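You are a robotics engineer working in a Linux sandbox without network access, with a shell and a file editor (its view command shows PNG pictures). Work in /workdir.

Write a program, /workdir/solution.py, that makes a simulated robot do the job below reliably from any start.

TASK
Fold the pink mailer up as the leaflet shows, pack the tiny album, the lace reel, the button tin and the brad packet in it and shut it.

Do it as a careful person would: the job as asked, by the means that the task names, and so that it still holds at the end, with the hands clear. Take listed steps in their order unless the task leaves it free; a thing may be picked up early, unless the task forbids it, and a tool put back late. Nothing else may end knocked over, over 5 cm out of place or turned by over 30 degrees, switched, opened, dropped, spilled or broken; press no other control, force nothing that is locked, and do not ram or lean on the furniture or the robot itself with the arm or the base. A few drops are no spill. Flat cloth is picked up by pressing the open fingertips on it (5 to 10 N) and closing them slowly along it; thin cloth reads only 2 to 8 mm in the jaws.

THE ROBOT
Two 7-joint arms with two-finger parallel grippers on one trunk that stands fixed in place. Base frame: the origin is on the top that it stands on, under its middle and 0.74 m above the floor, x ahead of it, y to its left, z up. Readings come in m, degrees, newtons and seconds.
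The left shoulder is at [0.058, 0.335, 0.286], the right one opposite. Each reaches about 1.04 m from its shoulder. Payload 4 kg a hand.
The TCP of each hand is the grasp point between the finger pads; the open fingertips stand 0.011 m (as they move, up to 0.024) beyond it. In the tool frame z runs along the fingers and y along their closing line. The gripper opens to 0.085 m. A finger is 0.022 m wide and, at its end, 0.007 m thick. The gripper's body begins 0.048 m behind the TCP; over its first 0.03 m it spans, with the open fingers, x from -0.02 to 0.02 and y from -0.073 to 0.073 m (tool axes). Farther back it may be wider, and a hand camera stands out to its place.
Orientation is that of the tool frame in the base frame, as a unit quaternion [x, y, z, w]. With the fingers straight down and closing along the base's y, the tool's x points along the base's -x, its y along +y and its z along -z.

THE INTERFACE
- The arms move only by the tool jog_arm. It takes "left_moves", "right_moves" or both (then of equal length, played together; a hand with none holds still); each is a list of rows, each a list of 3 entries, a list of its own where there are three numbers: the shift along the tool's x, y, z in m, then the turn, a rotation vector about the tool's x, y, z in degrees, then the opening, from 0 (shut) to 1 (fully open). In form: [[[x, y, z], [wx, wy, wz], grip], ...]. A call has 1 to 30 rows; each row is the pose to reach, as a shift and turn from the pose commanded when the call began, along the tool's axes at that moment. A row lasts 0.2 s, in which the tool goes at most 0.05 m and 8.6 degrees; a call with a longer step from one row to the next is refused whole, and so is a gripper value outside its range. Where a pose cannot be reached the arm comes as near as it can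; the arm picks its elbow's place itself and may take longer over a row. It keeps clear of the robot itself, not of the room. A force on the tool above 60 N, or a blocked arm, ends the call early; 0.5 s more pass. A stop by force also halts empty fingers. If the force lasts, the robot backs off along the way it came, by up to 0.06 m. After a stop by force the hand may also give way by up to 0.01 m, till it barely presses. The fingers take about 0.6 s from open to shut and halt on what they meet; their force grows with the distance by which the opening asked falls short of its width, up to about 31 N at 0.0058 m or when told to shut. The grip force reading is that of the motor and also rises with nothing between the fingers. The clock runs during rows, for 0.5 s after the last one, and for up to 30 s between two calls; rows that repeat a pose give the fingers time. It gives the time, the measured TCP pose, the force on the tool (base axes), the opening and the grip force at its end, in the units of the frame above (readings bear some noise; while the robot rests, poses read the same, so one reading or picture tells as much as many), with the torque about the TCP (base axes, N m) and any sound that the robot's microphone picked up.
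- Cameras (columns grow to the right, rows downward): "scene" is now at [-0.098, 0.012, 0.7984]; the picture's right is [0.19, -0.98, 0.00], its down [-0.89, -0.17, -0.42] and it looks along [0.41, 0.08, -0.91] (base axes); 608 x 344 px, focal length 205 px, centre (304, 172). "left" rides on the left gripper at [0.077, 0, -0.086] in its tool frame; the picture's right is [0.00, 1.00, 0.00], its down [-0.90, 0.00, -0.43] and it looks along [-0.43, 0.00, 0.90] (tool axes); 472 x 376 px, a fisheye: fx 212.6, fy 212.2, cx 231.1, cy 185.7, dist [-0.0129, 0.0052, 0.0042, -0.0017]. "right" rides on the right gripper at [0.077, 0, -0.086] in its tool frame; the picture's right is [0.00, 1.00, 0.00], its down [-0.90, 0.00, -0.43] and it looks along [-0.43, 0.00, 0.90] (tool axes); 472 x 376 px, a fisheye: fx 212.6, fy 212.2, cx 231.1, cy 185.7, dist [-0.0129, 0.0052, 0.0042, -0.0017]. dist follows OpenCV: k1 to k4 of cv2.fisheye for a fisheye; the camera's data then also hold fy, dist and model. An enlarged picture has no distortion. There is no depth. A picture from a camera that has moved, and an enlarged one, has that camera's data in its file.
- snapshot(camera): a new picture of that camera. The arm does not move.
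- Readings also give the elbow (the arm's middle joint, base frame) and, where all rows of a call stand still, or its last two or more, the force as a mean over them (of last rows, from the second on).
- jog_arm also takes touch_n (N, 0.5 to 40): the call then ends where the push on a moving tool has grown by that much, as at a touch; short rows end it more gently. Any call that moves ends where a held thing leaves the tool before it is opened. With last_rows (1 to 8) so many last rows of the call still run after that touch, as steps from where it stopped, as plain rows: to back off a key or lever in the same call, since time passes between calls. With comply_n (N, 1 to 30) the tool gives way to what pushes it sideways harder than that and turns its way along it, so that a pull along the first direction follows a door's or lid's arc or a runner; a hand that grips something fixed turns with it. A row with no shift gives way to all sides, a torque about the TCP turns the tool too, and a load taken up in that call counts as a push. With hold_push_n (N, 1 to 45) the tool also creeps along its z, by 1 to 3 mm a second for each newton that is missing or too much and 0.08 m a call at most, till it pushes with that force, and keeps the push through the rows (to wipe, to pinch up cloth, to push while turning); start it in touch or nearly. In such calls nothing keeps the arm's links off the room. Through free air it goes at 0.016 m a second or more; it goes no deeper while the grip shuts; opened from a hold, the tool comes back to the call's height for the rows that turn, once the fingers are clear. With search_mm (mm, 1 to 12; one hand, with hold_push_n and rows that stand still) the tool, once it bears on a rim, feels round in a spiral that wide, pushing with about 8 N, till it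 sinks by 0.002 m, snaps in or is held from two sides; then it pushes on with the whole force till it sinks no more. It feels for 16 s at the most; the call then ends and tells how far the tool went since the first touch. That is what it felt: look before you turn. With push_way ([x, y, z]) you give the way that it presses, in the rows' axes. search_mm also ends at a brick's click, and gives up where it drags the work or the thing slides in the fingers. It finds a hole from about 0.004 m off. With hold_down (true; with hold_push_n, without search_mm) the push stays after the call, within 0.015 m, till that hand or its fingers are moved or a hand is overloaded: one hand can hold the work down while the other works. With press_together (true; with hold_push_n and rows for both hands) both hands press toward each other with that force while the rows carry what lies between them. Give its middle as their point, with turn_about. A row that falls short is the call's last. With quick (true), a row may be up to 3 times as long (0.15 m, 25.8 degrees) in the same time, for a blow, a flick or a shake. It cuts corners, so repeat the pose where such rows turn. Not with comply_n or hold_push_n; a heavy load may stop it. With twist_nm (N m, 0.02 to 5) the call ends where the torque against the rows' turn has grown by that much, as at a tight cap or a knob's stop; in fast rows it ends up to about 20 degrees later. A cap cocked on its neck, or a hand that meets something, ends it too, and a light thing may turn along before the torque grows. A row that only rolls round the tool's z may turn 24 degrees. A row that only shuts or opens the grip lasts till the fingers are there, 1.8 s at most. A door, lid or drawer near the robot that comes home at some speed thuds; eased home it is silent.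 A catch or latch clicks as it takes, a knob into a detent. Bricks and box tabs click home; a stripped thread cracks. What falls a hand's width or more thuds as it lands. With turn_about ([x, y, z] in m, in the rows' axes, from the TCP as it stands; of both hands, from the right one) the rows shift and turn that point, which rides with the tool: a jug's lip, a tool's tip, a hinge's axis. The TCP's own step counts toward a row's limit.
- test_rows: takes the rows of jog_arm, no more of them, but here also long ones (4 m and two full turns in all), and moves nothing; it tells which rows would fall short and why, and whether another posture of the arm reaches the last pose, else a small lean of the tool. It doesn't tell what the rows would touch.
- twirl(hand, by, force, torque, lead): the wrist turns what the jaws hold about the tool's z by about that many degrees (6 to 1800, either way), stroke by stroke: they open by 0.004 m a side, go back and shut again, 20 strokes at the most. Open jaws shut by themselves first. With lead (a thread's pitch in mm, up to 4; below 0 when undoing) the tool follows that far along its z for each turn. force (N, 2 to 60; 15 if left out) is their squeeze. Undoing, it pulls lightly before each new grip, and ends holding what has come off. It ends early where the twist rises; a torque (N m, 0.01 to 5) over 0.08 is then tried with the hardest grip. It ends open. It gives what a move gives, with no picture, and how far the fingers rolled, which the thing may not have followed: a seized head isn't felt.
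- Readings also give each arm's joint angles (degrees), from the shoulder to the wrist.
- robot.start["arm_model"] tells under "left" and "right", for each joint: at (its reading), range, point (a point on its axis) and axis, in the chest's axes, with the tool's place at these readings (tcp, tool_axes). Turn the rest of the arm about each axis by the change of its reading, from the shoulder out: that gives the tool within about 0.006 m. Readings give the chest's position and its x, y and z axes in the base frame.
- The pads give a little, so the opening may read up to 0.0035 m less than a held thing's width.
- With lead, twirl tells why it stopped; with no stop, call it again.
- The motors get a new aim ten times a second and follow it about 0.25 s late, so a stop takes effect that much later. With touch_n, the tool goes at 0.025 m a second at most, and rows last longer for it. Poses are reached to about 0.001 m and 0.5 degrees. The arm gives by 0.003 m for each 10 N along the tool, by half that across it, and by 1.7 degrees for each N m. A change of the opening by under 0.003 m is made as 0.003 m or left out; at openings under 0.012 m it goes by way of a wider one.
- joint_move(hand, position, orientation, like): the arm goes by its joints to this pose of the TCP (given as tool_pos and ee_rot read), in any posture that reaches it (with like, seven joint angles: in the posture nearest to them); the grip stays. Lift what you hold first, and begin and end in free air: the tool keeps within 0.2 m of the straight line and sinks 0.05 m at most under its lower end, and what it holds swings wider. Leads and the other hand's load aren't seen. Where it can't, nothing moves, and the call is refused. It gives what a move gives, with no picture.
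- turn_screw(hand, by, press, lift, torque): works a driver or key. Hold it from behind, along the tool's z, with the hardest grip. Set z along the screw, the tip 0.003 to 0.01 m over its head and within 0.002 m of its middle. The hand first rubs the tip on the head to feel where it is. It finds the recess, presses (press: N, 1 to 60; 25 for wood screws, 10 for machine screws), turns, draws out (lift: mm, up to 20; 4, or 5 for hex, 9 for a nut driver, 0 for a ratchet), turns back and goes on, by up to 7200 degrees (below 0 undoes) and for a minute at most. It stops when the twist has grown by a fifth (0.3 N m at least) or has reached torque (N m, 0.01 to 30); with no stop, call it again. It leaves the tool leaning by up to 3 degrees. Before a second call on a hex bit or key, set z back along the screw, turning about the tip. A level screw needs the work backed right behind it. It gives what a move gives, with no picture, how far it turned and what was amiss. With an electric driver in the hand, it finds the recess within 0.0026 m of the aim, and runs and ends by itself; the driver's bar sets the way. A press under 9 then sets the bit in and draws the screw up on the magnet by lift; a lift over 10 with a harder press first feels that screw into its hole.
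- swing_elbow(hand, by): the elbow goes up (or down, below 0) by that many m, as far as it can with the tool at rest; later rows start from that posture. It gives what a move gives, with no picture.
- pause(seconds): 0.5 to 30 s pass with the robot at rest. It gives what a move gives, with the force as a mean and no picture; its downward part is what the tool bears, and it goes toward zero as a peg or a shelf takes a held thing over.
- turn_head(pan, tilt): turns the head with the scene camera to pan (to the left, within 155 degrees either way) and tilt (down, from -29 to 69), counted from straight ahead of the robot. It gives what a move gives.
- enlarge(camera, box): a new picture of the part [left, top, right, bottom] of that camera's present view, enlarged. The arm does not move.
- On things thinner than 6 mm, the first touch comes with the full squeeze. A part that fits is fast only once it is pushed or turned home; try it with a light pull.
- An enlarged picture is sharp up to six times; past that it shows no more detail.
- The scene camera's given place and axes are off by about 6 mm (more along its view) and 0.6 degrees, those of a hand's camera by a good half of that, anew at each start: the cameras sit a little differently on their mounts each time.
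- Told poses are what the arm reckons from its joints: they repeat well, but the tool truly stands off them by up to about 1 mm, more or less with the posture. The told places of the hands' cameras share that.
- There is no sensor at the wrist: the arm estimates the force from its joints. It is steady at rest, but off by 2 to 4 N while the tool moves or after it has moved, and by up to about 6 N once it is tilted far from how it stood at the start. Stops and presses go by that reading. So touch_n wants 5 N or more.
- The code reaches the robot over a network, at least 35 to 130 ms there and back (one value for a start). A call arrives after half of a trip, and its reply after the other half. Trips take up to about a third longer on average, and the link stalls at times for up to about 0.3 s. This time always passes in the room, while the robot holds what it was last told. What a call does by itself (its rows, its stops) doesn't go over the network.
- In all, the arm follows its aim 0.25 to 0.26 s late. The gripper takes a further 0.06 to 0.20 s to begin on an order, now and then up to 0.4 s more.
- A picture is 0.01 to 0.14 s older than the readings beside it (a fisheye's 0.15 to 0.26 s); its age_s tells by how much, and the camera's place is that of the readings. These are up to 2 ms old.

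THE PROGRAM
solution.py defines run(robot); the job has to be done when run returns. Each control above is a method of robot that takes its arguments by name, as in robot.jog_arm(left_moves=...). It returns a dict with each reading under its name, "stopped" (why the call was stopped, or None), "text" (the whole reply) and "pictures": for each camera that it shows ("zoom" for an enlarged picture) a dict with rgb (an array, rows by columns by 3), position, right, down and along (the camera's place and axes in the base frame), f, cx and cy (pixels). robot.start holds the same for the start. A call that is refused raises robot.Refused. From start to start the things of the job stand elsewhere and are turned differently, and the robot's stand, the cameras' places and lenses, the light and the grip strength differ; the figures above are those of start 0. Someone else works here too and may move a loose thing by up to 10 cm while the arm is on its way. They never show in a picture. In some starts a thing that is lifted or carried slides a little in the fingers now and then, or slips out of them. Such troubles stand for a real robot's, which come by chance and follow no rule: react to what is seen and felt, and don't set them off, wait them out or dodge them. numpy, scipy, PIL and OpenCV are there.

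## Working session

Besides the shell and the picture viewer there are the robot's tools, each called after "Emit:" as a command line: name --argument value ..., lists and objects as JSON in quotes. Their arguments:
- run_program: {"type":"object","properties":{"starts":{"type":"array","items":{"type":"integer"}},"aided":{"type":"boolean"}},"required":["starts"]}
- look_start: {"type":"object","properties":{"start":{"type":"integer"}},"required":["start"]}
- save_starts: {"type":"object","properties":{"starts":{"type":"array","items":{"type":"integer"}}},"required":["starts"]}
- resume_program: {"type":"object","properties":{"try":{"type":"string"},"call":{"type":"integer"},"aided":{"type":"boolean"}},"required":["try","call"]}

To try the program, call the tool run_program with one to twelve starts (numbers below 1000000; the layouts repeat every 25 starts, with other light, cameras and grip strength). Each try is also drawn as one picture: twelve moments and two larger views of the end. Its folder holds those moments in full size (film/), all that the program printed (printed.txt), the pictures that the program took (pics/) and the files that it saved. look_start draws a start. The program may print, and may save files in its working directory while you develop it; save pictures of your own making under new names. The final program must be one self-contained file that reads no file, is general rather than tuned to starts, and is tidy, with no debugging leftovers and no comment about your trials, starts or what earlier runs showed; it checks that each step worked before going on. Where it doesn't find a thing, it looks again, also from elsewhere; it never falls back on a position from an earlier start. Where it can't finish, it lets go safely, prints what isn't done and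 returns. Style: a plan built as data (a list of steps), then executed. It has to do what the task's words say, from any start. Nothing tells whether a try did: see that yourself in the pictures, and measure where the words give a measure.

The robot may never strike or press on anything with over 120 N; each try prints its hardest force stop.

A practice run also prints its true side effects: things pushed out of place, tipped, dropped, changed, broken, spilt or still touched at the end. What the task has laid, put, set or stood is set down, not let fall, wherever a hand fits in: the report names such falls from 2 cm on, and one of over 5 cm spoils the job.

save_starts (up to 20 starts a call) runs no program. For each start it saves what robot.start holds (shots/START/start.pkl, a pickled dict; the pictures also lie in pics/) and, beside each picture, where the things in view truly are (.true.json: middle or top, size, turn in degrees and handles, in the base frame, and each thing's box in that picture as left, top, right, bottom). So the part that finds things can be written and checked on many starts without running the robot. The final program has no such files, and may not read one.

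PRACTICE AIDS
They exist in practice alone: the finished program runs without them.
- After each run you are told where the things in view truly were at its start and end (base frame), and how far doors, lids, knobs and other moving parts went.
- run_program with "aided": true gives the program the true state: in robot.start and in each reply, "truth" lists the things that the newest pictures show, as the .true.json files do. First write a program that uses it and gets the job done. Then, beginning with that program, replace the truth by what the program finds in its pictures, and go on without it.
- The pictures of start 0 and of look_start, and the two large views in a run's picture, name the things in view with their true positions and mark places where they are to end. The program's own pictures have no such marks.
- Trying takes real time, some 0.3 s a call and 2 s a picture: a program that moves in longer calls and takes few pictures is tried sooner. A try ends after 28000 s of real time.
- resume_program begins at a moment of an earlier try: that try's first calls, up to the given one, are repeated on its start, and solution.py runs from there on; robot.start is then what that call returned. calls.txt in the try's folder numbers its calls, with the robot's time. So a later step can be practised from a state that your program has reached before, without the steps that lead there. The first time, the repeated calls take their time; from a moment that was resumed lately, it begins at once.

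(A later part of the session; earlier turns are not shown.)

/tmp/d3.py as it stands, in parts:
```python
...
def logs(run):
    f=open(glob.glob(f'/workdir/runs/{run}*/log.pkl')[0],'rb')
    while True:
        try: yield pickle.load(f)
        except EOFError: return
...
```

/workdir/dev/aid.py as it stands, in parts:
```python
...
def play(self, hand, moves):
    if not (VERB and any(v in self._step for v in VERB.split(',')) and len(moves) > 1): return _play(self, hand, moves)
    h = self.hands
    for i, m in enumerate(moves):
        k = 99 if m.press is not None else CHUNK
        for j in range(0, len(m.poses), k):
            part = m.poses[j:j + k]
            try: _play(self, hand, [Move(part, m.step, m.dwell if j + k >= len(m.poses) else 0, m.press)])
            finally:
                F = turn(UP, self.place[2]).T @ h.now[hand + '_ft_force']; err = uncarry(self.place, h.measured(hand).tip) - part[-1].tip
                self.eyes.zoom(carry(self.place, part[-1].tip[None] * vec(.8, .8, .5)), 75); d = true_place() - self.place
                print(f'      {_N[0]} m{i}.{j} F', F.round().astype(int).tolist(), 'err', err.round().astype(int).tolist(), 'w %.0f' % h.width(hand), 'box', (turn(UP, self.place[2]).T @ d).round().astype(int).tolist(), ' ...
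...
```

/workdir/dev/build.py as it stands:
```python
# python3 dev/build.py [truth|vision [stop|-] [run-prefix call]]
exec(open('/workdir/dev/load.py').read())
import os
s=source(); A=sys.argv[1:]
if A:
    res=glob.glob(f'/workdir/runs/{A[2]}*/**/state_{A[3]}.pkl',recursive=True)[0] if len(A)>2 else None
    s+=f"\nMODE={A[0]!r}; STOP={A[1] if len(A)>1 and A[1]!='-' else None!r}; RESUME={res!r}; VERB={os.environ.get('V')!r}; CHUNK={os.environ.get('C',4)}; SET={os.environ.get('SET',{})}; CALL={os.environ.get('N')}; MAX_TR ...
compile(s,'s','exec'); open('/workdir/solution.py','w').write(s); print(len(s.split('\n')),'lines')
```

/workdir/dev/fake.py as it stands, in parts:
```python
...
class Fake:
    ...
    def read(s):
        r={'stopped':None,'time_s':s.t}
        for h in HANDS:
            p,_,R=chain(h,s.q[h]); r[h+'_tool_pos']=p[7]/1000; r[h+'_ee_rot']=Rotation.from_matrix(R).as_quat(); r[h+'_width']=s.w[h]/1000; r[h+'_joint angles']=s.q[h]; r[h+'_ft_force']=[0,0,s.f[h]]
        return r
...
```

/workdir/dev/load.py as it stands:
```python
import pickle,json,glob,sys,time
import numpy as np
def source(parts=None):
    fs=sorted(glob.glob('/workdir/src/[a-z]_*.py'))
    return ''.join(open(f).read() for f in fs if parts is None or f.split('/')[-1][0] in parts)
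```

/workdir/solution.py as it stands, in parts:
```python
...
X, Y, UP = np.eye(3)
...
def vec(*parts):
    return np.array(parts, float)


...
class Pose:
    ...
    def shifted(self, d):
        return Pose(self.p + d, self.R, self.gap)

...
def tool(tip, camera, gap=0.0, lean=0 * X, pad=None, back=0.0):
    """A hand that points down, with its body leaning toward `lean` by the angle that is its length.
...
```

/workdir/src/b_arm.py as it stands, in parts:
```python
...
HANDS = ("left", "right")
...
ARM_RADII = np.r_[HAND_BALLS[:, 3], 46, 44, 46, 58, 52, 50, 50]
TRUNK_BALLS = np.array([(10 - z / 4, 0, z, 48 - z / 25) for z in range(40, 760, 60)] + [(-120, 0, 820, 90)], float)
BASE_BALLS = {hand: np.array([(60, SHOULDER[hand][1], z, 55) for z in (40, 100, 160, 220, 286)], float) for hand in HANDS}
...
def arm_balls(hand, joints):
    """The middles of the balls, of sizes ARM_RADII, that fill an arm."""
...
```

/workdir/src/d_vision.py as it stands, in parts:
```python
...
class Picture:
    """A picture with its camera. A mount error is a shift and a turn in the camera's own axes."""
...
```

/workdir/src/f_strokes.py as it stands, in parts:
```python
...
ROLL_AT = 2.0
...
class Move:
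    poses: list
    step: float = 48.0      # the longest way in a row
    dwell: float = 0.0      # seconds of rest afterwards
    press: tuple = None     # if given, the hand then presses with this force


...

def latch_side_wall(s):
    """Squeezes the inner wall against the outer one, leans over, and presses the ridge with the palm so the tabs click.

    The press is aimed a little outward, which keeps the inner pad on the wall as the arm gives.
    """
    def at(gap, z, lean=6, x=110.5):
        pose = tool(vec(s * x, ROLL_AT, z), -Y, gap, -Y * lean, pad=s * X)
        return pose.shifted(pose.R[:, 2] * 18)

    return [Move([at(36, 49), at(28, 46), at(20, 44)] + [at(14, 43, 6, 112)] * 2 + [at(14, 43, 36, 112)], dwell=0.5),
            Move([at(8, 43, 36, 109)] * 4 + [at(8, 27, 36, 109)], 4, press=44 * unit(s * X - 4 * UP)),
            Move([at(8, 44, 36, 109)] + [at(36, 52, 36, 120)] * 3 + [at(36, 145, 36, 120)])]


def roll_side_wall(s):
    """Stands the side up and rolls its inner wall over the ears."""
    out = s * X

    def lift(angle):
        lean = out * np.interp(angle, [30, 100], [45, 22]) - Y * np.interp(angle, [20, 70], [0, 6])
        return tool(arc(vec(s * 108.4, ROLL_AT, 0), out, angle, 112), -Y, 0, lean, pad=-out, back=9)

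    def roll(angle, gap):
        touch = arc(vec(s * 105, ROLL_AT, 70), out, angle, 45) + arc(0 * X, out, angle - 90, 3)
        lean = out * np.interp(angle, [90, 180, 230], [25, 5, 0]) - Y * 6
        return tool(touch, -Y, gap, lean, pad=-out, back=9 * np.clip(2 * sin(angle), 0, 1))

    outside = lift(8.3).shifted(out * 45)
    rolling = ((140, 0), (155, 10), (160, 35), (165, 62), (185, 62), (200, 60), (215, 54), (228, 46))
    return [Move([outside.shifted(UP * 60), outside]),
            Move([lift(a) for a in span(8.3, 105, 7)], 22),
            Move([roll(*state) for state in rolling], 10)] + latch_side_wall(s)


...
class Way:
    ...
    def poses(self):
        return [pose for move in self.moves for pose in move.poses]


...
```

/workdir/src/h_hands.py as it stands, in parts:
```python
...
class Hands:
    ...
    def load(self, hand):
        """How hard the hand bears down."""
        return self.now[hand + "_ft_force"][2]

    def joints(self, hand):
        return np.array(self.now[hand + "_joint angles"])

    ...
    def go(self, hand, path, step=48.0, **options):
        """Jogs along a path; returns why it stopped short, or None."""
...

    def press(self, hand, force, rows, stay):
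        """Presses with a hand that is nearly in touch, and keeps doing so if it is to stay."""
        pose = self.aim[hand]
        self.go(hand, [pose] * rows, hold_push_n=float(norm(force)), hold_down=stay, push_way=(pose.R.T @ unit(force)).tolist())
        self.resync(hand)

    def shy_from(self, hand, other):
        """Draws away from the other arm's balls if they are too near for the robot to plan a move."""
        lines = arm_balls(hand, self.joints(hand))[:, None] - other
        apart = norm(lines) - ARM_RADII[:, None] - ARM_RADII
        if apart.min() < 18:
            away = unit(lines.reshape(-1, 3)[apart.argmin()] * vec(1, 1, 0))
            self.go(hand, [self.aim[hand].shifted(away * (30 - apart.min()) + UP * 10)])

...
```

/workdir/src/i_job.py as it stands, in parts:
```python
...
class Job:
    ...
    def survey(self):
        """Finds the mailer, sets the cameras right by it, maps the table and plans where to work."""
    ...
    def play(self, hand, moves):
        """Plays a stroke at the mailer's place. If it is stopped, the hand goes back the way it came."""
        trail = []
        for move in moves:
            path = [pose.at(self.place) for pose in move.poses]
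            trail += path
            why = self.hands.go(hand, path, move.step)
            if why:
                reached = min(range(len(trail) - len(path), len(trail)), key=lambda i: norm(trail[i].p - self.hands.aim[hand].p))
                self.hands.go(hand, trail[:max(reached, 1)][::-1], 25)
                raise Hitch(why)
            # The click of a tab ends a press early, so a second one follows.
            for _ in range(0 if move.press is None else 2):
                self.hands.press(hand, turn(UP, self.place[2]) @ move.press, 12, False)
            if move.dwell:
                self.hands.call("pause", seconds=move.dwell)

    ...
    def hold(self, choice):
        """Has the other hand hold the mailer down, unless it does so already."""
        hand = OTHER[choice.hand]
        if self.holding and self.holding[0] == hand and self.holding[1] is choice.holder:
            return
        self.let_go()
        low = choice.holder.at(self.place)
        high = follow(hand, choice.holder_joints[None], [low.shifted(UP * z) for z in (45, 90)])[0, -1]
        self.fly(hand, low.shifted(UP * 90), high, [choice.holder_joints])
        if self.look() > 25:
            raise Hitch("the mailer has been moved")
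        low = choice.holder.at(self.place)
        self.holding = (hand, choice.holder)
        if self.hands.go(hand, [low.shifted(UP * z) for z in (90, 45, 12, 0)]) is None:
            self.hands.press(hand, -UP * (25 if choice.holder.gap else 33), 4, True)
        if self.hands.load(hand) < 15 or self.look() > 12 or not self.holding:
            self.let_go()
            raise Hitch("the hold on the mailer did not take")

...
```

```bash
cd /workdir; python3 - <<'E'
p='src/f_strokes.py'; s=open(p).read()
s=s.replace('''    press: tuple = None     # if given, the hand then presses with this force''','''    press: float = 0.0      # if given, the hand bears down with this force all the while''')
a=s.index('def latch_side_wall'); b=s.index('def roll_side_wall')
s=s[:a]+'''def latch_side_wall(s):
    """Squeezes the inner wall against the outer one, leans over, and presses the ridge with the palm.

    The grip then works tight and loose, so that the tabs find their slots and click.
    """
    def at(gap, z, lean=36, x=105.0):
        pose = tool(vec(s * x, ROLL_AT, z), -Y, gap, -Y * lean)
        return pose.shifted(pose.R[:, 2] * 18)

    working = [at(gap, 27) for gap in (8, 0, 11) for _ in range(6)]
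    return [Move([at(36, 49, 6, 92.5), at(28, 46, 6, 96.5), at(20, 44, 6, 100.5)] + [at(14, 43, 6)] * 2 + [at(14, 43)], dwell=0.5),
            Move([at(8, 43)] * 4 + [at(8, 27)], 4),
            Move(working, press=44), Move(working[6:], press=44),
            Move([at(11, 44)] + [at(36, 52)] * 3 + [at(36, 145)])]


'''+s[b:]
open(p,'w').write(s)
p='src/h_hands.py'; s=open(p).read()
a=s.index('    def press'); b=s.index('    def shy_from')
s=s[:a]+'''    def bear_down(self, hand, path, force, stay=False):
        """Presses down with a hand that is nearly in touch, and keeps doing so if it is to stay."""
        self.go(hand, path, hold_push_n=force, hold_down=stay, push_way=(path[0].R.T @ -UP).tolist())

'''+s[b:]
open(p,'w').write(s)
p='src/i_job.py'; s=open(p).read()
a=s.index('            # The click of a tab'); b=s.index('            if move.dwell:')
s=s[:a]+s[b:]
s=s.replace("            why = self.hands.go(hand, path, move.step)\n","            why = self.hands.bear_down(hand, path, move.press) if move.press else self.hands.go(hand, path, move.step)\n")
s=s.replace("self.hands.press(hand, -UP * (25 if choice.holder.gap else 33), 4, True)","self.hands.bear_down(hand, [low] * 4, 25 if low.gap else 33, stay=True)")
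open(p,'w').write(s)
p='dev/aid.py'; s=open(p).read()
s=s.replace("k = 99 if m.press is not None else CHUNK","k = CHUNK")
open(p,'w').write(s)
E
cat > dev/x2.py <<'E'

def run(robot):
    job = Job(robot); job.survey(); job._step = 'roll'; h = job.hands
    moves = latch_side_wall(-1); h.aim['left'] = moves[0].poses[-1].at(job.place)
    job.play('left', moves[1:])
E
V=roll C=6 N=162 python3 dev/build.py truth 1 078_start21 147; cat dev/x2.py >> solution.py
```

```text
1788 lines
```

Emit:
resume_program --try "084_start21" --call 162 --aided true

```text
start 21: the program ran to its end; ended at 430 s after 15 calls; force stops 0; side effects: swap box is still touched; picture: runs/086_start21/film.png
truly, at the start (base frame, m): pink mailer middle [0.358, -0.247, 0.002], turned 144.0 degrees; tiny album middle [0.344, 0.155, 0.014], turned 118.0 degrees; pink mailer inside top [0.355, -0.25, 0.003], turned 144.0 degrees; lace reel middle [0.308, 0.232, 0.014], turned 115.0 degrees; button tin middle [0.435, 0.197, 0.014], turned 107.0 degrees; brad packet middle [0.4, 0.271, 0.013], turned 111.0 degrees; pink mailer left front ear middle [0.524, -0.248, 0.002], turned to -0.0 degrees (shut 90.0, open 0.0); pink mailer front wall middle [0.416, -0.167, 0.002], turned to 0.0 degrees (shut 90.0, open 0.0); pink mailer left outer wall middle [0.471, -0.33, 0.002], turned to 0.0 degrees (shut 90.0, open 0.0); pink mailer left wall top middle [0.5, -0.352, 0.002], turned to 0.0 degrees (shut 90.0, open 0.0); pink mailer left inner wall middle [0.528, -0.373, 0.002], turned to 0.0 degrees (shut 90.0, open 0.0); wooden goods platter middle [0.372, 0.212, 0.005], turned 115.0 degrees; pink mailer left back ear middle [0.408, -0.405, 0.002], turned to 0.0 degrees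 (shut 90.0, open 0.0); pink mailer right front ear middle [0.307, -0.088, 0.002], turned to -0.0 degrees (shut 90.0, open 0.0); pink mailer back wall middle [0.299, -0.326, 0.002], turned to -0.0 degrees (shut 90.0, open 0.0); pink mailer right outer wall middle [0.244, -0.163, 0.002], turned to 0.0 degrees (shut 90.0, open 0.0)
truly, at the end (base frame, m): pink mailer middle [0.477, -0.322, 0.002], turned -80.0 degrees; tiny album middle [0.344, 0.155, 0.014], turned 118.0 degrees; lace reel middle [0.308, 0.232, 0.014], turned 115.0 degrees; button tin middle [0.435, 0.197, 0.014], turned 107.0 degrees; pink mailer left inner wall middle [0.457, -0.205, 0.07], turned to 70.6 degrees (shut 90.0, open 0.0); pink mailer right front ear middle [0.458, -0.433, 0.034], turned to 87.1 degrees (shut 90.0, open 0.0); pink mailer right back ear middle [0.535, -0.421, 0.036], turned to 84.8 degrees (shut 90.0, open 0.0); pink mailer left wall top middle [0.452, -0.175, 0.056], turned to 37.5 degrees (shut 90.0, open 0.0); pink mailer front wall middle [0.41, -0.333, 0.034], turned to 87.6 degrees (shut 90.0, open 0.0); pink mailer left lid wing middle [0.536, -0.189, 0.132], turned to 1.0 degrees (shut 90.0, open 0.0); pink mailer right outer wall middle [0.501, -0.461, 0.002], turned to 0.1 degrees (shut 90.0, open 0.0); pink mailer left front ear middle [0.422, -0.223, 0.034], turned to 87.0 degrees (shut 90.0, open 0.0); pink mailer left outer wall middle [0.455, -0.195, 0.027], turned to 51.8 degrees (shut 90.0, open 0.0); pink mailer left back ear middle [0.499, -0.209, 0.036], turned to 84.9 degrees (shut 90.0, open 0.0); pink mailer back wall middle [0.546, -0.31, 0.034], turned to 83.6 degrees (shut 90.0, open 0.0); pink mailer right wall top middle [0.507, -0.496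, 0.002], turned to -0.3 degrees (shut 90.0, open 0.0)
truly, parts that move: pink mailer left front ear turns from 90 (shut) to 0 (open) degrees: -0 at the start, -0 to 90 on the way, 87 at the end; pink mailer front wall turns from 90 (shut) to 0 (open) degrees: 0 at the start, 0 to 87.6 on the way, 87.6 at the end; pink mailer left outer wall turns from 90 (shut) to 0 (open) degrees: 0 at the start, 0 to 90.4 on the way, 51.8 at the end; pink mailer left wall top turns from 90 (shut) to 0 (open) degrees: 0 at the start, 0 to 69.2 on the way, 37.5 at the end; pink mailer left inner wall turns from 90 (shut) to 0 (open) degrees: 0 at the start, 0 to 122.4 on the way, 70.6 at the end; pink mailer left back ear turns from 90 (shut) to 0 (open) degrees: 0 at the start, 0 to 90.2 on the way, 84.9 at the end; pink mailer right front ear turns from 90 (shut) to 0 (open) degrees: -0 at the start, -0 to 87.1 on the way, 87.1 at the end; pink mailer back wall turns from 90 (shut) to 0 (open) degrees: -0 at the start, -0 to 83.6 on the way, 83.6 at the end
      165 m0.0 F [0, -2, 7] err [1, 1, 7] w 10 box [0, 3, -1] fw=88 bw=83 lfe=90 lbe=90 low=90 lwt=58 liw=120 rfe=87 rbe=85
        F 166 [-14.0, 14.0, 43.0] z 16.7 w 10.8 
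      167 m1.0 F [-17, -11, 43] err [1, 1, 4] w 11 box [0, 3, -1] fw=88 bw=84 lfe=90 lbe=90 low=90 lwt=69 liw=109 rfe=87 rbe=85
        F 168 [-12.0, 13.0, 42.0] z 16.3 w 11.2 
      169 m1.6 F [-15, -10, 42] err [1, 1, 4] w 11 box [1, 3, -1] fw=88 bw=84 lfe=90 lbe=90 low=90 lwt=69 liw=109 rfe=87 rbe=85
        F 170 [-11.0, 12.0, 44.0] z 15.7 w 13.2 
      171 m1.12 F [-14, -9, 44] err [3, 0, 3] w 13 box [1, 3, -1] fw=88 bw=84 lfe=90 lbe=90 low=90 lwt=69 liw=109 rfe=87 rbe=85
        F 172 [-12.0, 14.0, 43.0] z 15.5 w 11.2 
      173 m2.0 F [-16, -9, 43] err [2, 0, 3] w 11 box [1, 3, -1] fw=88 bw=84 lfe=90 lbe=90 low=90 lwt=69 liw=109 rfe=87 rbe=85
        F 174 [-10.0, 14.0, 44.0] z 15.7 w 13.6 
      175 m2.6 F [-16, -8, 44] err [3, 1, 3] w 14 box [1, 3, -1] fw=88 bw=84 lfe=90 lbe=90 low=90 lwt=69 liw=109 rfe=87 rbe=85
      177 m3.0 F [0, 0, -2] err [0, 0, -29] w 36 box [1, 3, -1] fw=88 bw=84 lfe=87 lbe=85 low=52 lwt=38 liw=71 rfe=87 rbe=85
```

```bash
cd /workdir; python3 - <<'E'
p='src/f_strokes.py'; s=open(p).read()
a=s.index('    The grip then works'); b=s.index('def roll_side_wall')
s=s[:a]+'''    A tight grip sets the tabs over their slots; once they are started, a looser one lets them slide home and click.
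    """
    def at(gap, z, lean=36, x=105.0):
        pose = tool(vec(s * x, ROLL_AT, z), -Y, gap, -Y * lean)
        return pose.shifted(pose.R[:, 2] * 18)

    return [Move([at(36, 49, 6, 92.5), at(28, 46, 6, 96.5), at(20, 44, 6, 100.5)] + [at(14, 43, 6)] * 2 + [at(14, 43)]),
            Move([at(14, 28)] + [at(0, 28)] * 4, 4),
            Move([at(0, 28)] * 9 + [at(8, 28)] * 6, press=44), Move([at(8, 28)] * 8, press=44),
            Move([at(8, 44)] + [at(36, 52)] * 3 + [at(36, 145)])]


'''+s[b:]
open(p,'w').write(s)
E
V=roll C=9 N=162 python3 dev/build.py truth 1 078_start21 147; cat dev/x2.py >> solution.py; sed -i 's/f"{short(n)}={_T\[n\]\[.now.\]:.0f}" for n in self.angles if n in _FRESH and abs(_T\[n\].get(.now., 0)) > 2.5))/f"{short(n)}={_T[n][chr(110)+chr(111)+chr(119)]:.1f}" for n in self.angles if n in _FRESH and "ear" not in n and abs(_T[n].get("now", 0)) > 2.5))/' solution.py
```

```text
1787 lines
```

Emit:
resume_program --try "084_start21" --call 162 --aided true

```text
start 21: the program ran to its end; ended at 427 s after 12 calls; force stops 0; side effects: swap box is still touched; picture: runs/087_start21/film.png
truly, at the start (base frame, m): pink mailer middle [0.358, -0.247, 0.002], turned 144.0 degrees; tiny album middle [0.344, 0.155, 0.014], turned 118.0 degrees; pink mailer inside top [0.355, -0.25, 0.003], turned 144.0 degrees; lace reel middle [0.308, 0.232, 0.014], turned 115.0 degrees; button tin middle [0.435, 0.197, 0.014], turned 107.0 degrees; brad packet middle [0.4, 0.271, 0.013], turned 111.0 degrees; pink mailer left front ear middle [0.524, -0.248, 0.002], turned to -0.0 degrees (shut 90.0, open 0.0); pink mailer front wall middle [0.416, -0.167, 0.002], turned to 0.0 degrees (shut 90.0, open 0.0); pink mailer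 left outer wall middle [0.471, -0.33, 0.002], turned to 0.0 degrees (shut 90.0, open 0.0); pink mailer left wall top middle [0.5, -0.352, 0.002], turned to 0.0 degrees (shut 90.0, open 0.0); pink mailer left inner wall middle [0.528, -0.373, 0.002], turned to 0.0 degrees (shut 90.0, open 0.0); wooden goods platter middle [0.372, 0.212, 0.005], turned 115.0 degrees; pink mailer left back ear middle [0.408, -0.405, 0.002], turned to 0.0 degrees (shut 90.0, open 0.0); pink mailer right front ear middle [0.307, -0.088, 0.002], turned to -0.0 degrees (shut 90.0, open 0.0); pink mailer back wall middle [0.299, -0.326, 0.002], turned to -0.0 degrees (shut 90.0, open 0.0); pink mailer right outer wall middle [0.244, -0.163, 0.002], turned to 0.0 degrees (shut 90.0, open 0.0)
truly, at the end (base frame, m): pink mailer middle [0.477, -0.321, 0.002], turned -80.0 degrees; tiny album middle [0.344, 0.155, 0.014], turned 118.0 degrees; lace reel middle [0.308, 0.232, 0.014], turned 115.0 degrees; button tin middle [0.435, 0.197, 0.014], turned 107.0 degrees; pink mailer left wall top middle [0.459, -0.218, 0.067], turned to 90.7 degrees (shut 90.0, open 0.0); pink mailer right front ear middle [0.458, -0.433, 0.034], turned to 87.1 degrees (shut 90.0, open 0.0); pink mailer right back ear middle [0.532, -0.421, 0.034], turned to 84.8 degrees (shut 90.0, open 0.0); pink mailer left lid wing middle [0.526, -0.19, 0.133], turned to 1.0 degrees (shut 90.0, open 0.0); pink mailer front wall middle [0.41, -0.333, 0.034], turned to 88.1 degrees (shut 90.0, open 0.0); pink mailer left inner wall middle [0.46, -0.222, 0.034], turned to 88.7 degrees (shut 90.0, open 0.0); pink mailer left outer wall middle [0.458, -0.214, 0.034], turned to 89.6 degrees (shut 90.0, open 0.0); pink mailer right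 outer wall middle [0.501, -0.46, 0.002], turned to 0.1 degrees (shut 90.0, open 0.0); pink mailer left front ear middle [0.422, -0.224, 0.034], turned to 89.6 degrees (shut 90.0, open 0.0); pink mailer back wall middle [0.544, -0.31, 0.034], turned to 87.9 degrees (shut 90.0, open 0.0); pink mailer left back ear middle [0.496, -0.211, 0.034], turned to 89.6 degrees (shut 90.0, open 0.0); pink mailer right wall top middle [0.507, -0.496, 0.002], turned to -0.3 degrees (shut 90.0, open 0.0)
truly, parts that move: pink mailer left front ear turns from 90 (shut) to 0 (open) degrees: -0 at the start, -0 to 90 on the way, 89.6 at the end; pink mailer front wall turns from 90 (shut) to 0 (open) degrees: 0 at the start, 0 to 88.1 on the way, 88.1 at the end; pink mailer left outer wall turns from 90 (shut) to 0 (open) degrees: 0 at the start, 0 to 90.4 on the way, 89.6 at the end; pink mailer left wall top turns from 90 (shut) to 0 (open) degrees: 0 at the start, 0 to 91.5 on the way, 90.7 at the end; pink mailer left inner wall turns from 90 (shut) to 0 (open) degrees: 0 at the start, 0 to 122.4 on the way, 88.7 at the end; pink mailer left back ear turns from 90 (shut) to 0 (open) degrees: 0 at the start, 0 to 90 on the way, 89.6 at the end; pink mailer right front ear turns from 90 (shut) to 0 (open) degrees: -0 at the start, -0 to 87.1 on the way, 87.1 at the end; pink mailer back wall turns from 90 (shut) to 0 (open) degrees: -0 at the start, -0 to 87.9 on the way, 87.9 at the end
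      166 m0.0 F [1, -2, 8] err [0, 0, 5] w 9 box [0, 3, -1] fw=87.6 bw=83.0 low=90.4 lwt=58.4 liw=121.1
        F 167 [-12.0, 12.0, 42.0] z 18.0 w 9.6 
      168 m1.0 F [-14, -10, 42] err [0, 1, 5] w 10 box [1, 3, -1] fw=87.6 bw=83.3 low=90.3 lwt=65.1 liw=114.7
   heard 169 click, click
        F 169 [-12.0, 11.0, 44.0] z 15.1 w 10.8 
      170 m1.9 F [-13, -9, 44] err [2, 0, 2] w 11 box [1, 3, -1] fw=87.9 bw=84.4 low=90.4 lwt=85.6 liw=94.7
        F 171 [-11.0, 13.0, 45.0] z 14.5 w 10.8 
      172 m2.0 F [-15, -8, 45] err [2, 1, 1] w 11 box [1, 3, -1] fw=88.0 bw=87.5 low=90.4 lwt=91.5 liw=88.9
      174 m3.0 F [2, -1, -2] err [0, 0, -30] w 36 box [1, 3, -1] fw=88.1 bw=87.9 low=89.6 lwt=90.7 liw=88.7
```

```bash
cd /workdir; python3 - <<'E'
p='src/f_strokes.py'; s=open(p).read()
a=s.index('    return [Move([at(36, 49, 6, 92.5)'); b=s.index('def roll_side_wall')
s=s[:a]+'''    closing = [at(36, 49, 6, 92.5), at(28, 46, 6, 96.5), at(20, 44, 6, 100.5), at(14, 43, 6), at(14, 43, 6), at(14, 43)]
    push = [Move([at(14, 28)] * 6 + [at(0, 28)] * 4, press=15), Move([at(0, 28)] * 9 + [at(8, 28)] * 7, press=44)]
    return [Move(closing), Move([at(14, 28)], 4), *push, *push, Move([at(8, 44)] + [at(36, 52)] * 3 + [at(36, 145)])]


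'''+s[b:]
open(p,'w').write(s)
E
cat > dev/logs.py <<'E'
exec(open('/workdir/dev/load.py').read()); exec(source())
def read(run):
    f=open(glob.glob(f'/workdir/runs/{run}*/log.pkl')[0],'rb'); L=[]
    while True:
        try: L.append(pickle.load(f))
        except EOFError: return L
def balls_of(joints):
    return np.concatenate([np.c_[arm_balls(h,joints[h]),ARM_RADII] for h in HANDS]+[TRUNK_BALLS[:7],*BASE_BALLS.values()])
def short(n): return ''.join(w[0] for w in n.split() if w != 'the')
E
python3 - <<'E'
exec(open('/workdir/dev/logs.py').read())
import os
for r in sorted(glob.glob('/workdir/runs/*/log.pkl')):
    L=read(r.split('/')[-2]); print(r.split('/')[-2],len(L),sum(e['kind']=='track' for e in L),sum(e['kind']=='goods' for e in L),os.path.getsize(r)>>20,'MB')
L=read('078_start20'); ims=[]
for i,e in enumerate(L):
    if e['kind']=='track' and e['step']:
        im=e['shots'][-1]['data']['rgb'][...,::-1].copy(); cv2.putText(im,f"{i} {short(e['step'])}",(3,15),0,.5,(0,255,255),1); ims.append(im)
print(len(ims),ims[0].shape)
H,W=ims[0].shape[:2]; o=np.zeros((H*4,W*4,3),'u1')
for k,im in enumerate(ims[:16]): o[k//4*H:k//4*H+im.shape[0],k%4*W:k%4*W+im.shape[1]]=im[:H,:W]
cv2.imwrite('/workdir/pics/s.png',cv2.resize(o,None,fx=.8,fy=.8,interpolation=cv2.INTER_AREA))
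E
df -h /workdir | tail -1
```

```text
075_start20 67 65 1 83 MB
076_start20 1 1 0 1 MB
077_start20 31 29 1 40 MB
077_start3 31 29 1 40 MB
078_start1 58 48 9 47 MB
078_start13 58 48 9 72 MB
078_start20 64 54 9 79 MB
078_start21 31 29 1 40 MB
079_start21 1 1 0 1 MB
080_start21 1 1 0 1 MB
081_start21 1 1 0 1 MB
082_start21 1 1 0 1 MB
083_start21 1 1 0 1 MB
084_start21 1 1 0 1 MB
16 (344, 608, 3)
/dev/vda        252G  2.7G   79G   4% /
```

View /workdir/pics/s.png

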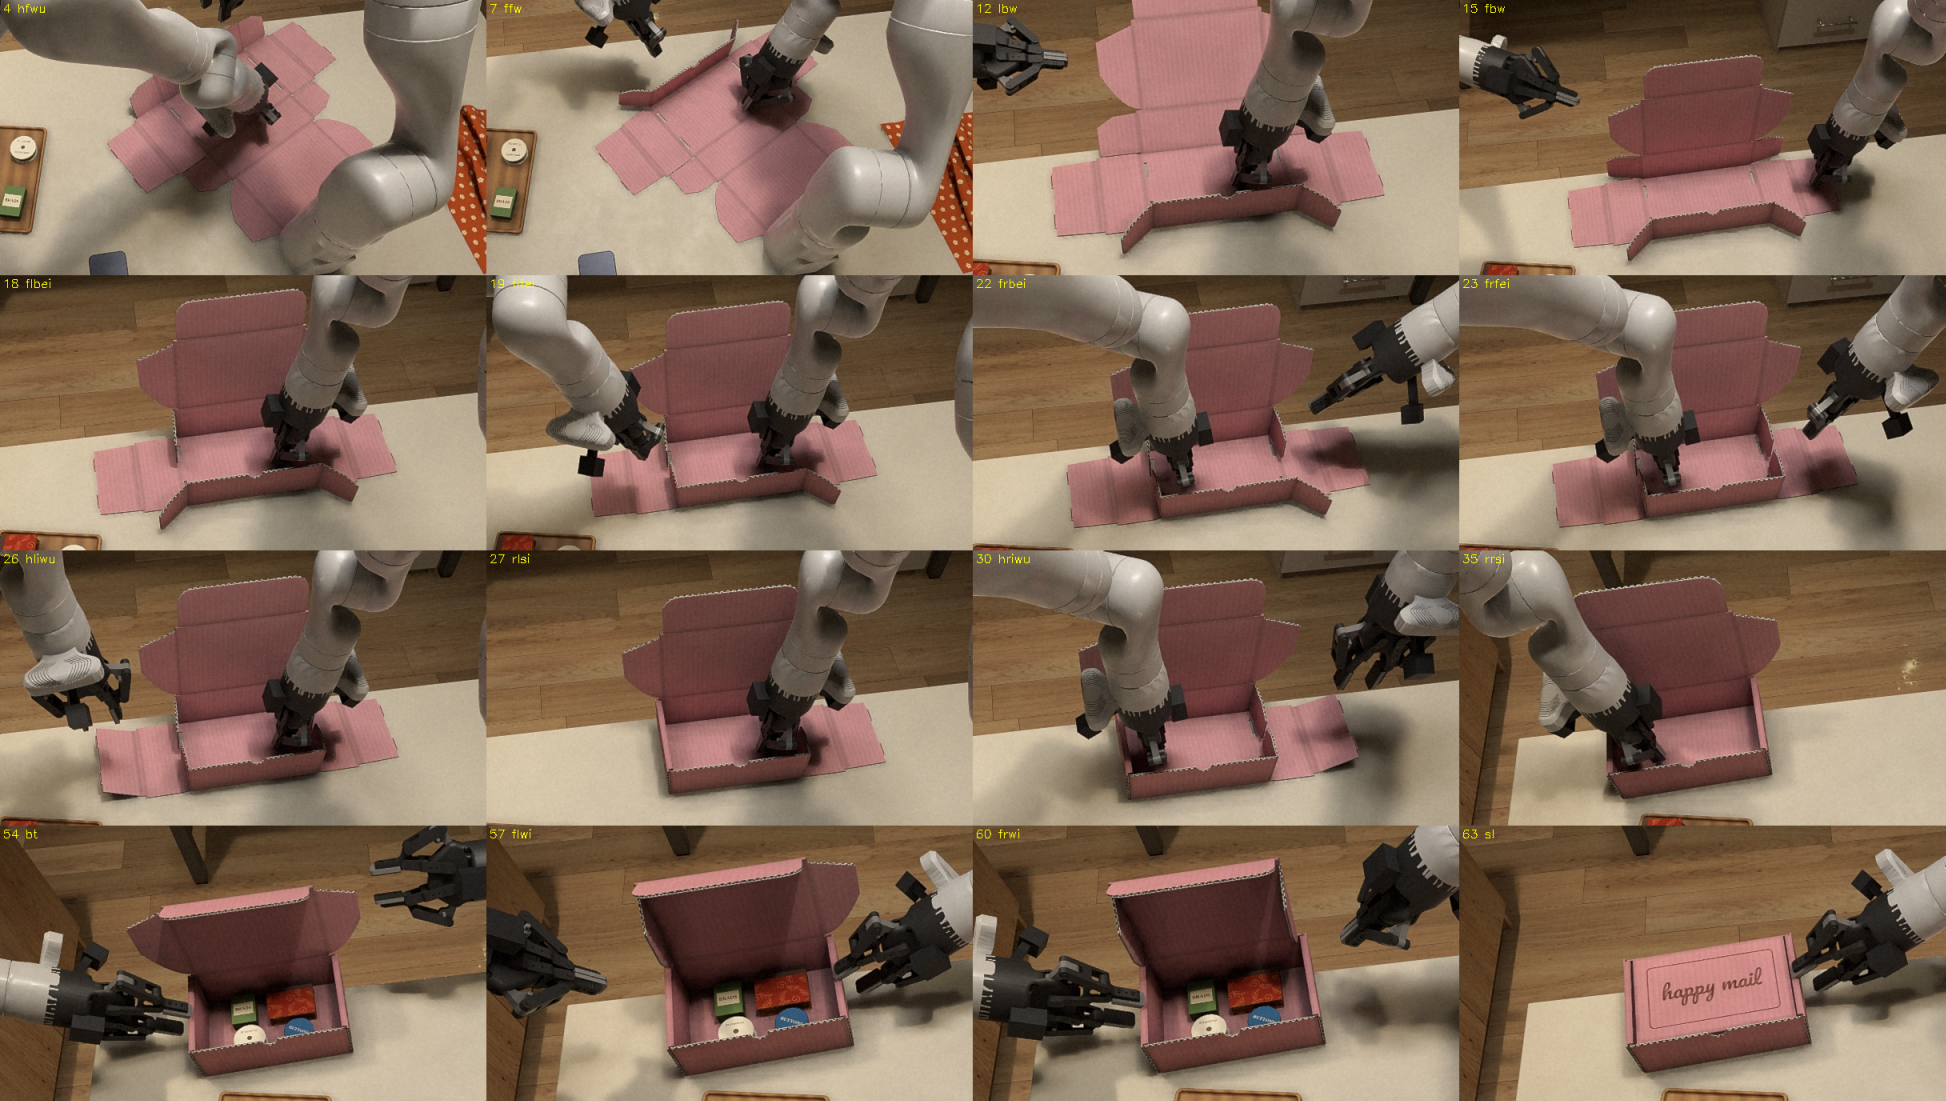

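```bash
cd /workdir; sed -i "s#glob.glob(f'/workdir/runs/{run}\*/log.pkl')\[0\]#f'/workdir/runs/{run}/log.pkl'#" dev/logs.py; python3 - <<'E'
exec(open('/workdir/dev/logs.py').read())
rows=[]
for run,steps in (('078_start20',('flbei','frfei','frwi')),('078_start13',('flbei','frfei','flwi')),('078_start1',('flbei','frfei','rlsi')),('077_start3',('flbei','frfei','hliwu'))):
    L=read(run); row=[]
    for st in steps:
        c=[e for e in L if e['kind']=='track' and e['step'] and short(e['step'])==st]
        e=c[0] if c else L[-1]; s=e['shots'][-1]; p=Picture(s['data'],s['mount'],balls_of(s['joints']))
        g=np.clip((p.pink+0.05)/0.3*255,0,255).astype('u1'); im=np.dstack([g,g,g]); im[...,0][p.clear<.5]=120
        row.append(im)
    rows.append(np.hstack(row))
cv2.imwrite('/workdir/pics/s.png',np.vstack(rows))
E
```

```text
(no output)
```

```bash
cd /workdir; ls; wc -l src/*; ls dev; ls runs | tail -20
```

```text
dev
geo.py
montage.py
pics
rect.py
runs
sheet.py
shots
solution.py
src
start0
tops.py
  155 src/a_basics.py
  119 src/b_arm.py
   79 src/c_mailer.py
  243 src/d_vision.py
   40 src/e_goods.py
  297 src/f_strokes.py
  217 src/g_planner.py
  121 src/h_hands.py
   71 src/h_zeyes.py
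  293 src/i_job.py
 1635 total
aid.py
build.py
clear.py
core.py
dbg.py
dryall.sh
e1.py
e10.py
e11.py
e12.py
e13.py
e14.py
e15.py
e16.py
e17.py
e18.py
e19.py
e2.py
e20.py
e3.py
e4.py
e5.py
e6.py
e7.py
e8.py
e9.py
fake.py
kin.py
lib0.py
load.py
logs.py
x1.py
x2.py
072_start13
073_start13
074_start13
075_start20
076_start20
077_start20
077_start3
078_start1
078_start13
078_start20
078_start21
079_start21
080_start21
081_start21
082_start21
083_start21
084_start21
085_start21
086_start21
087_start21
```

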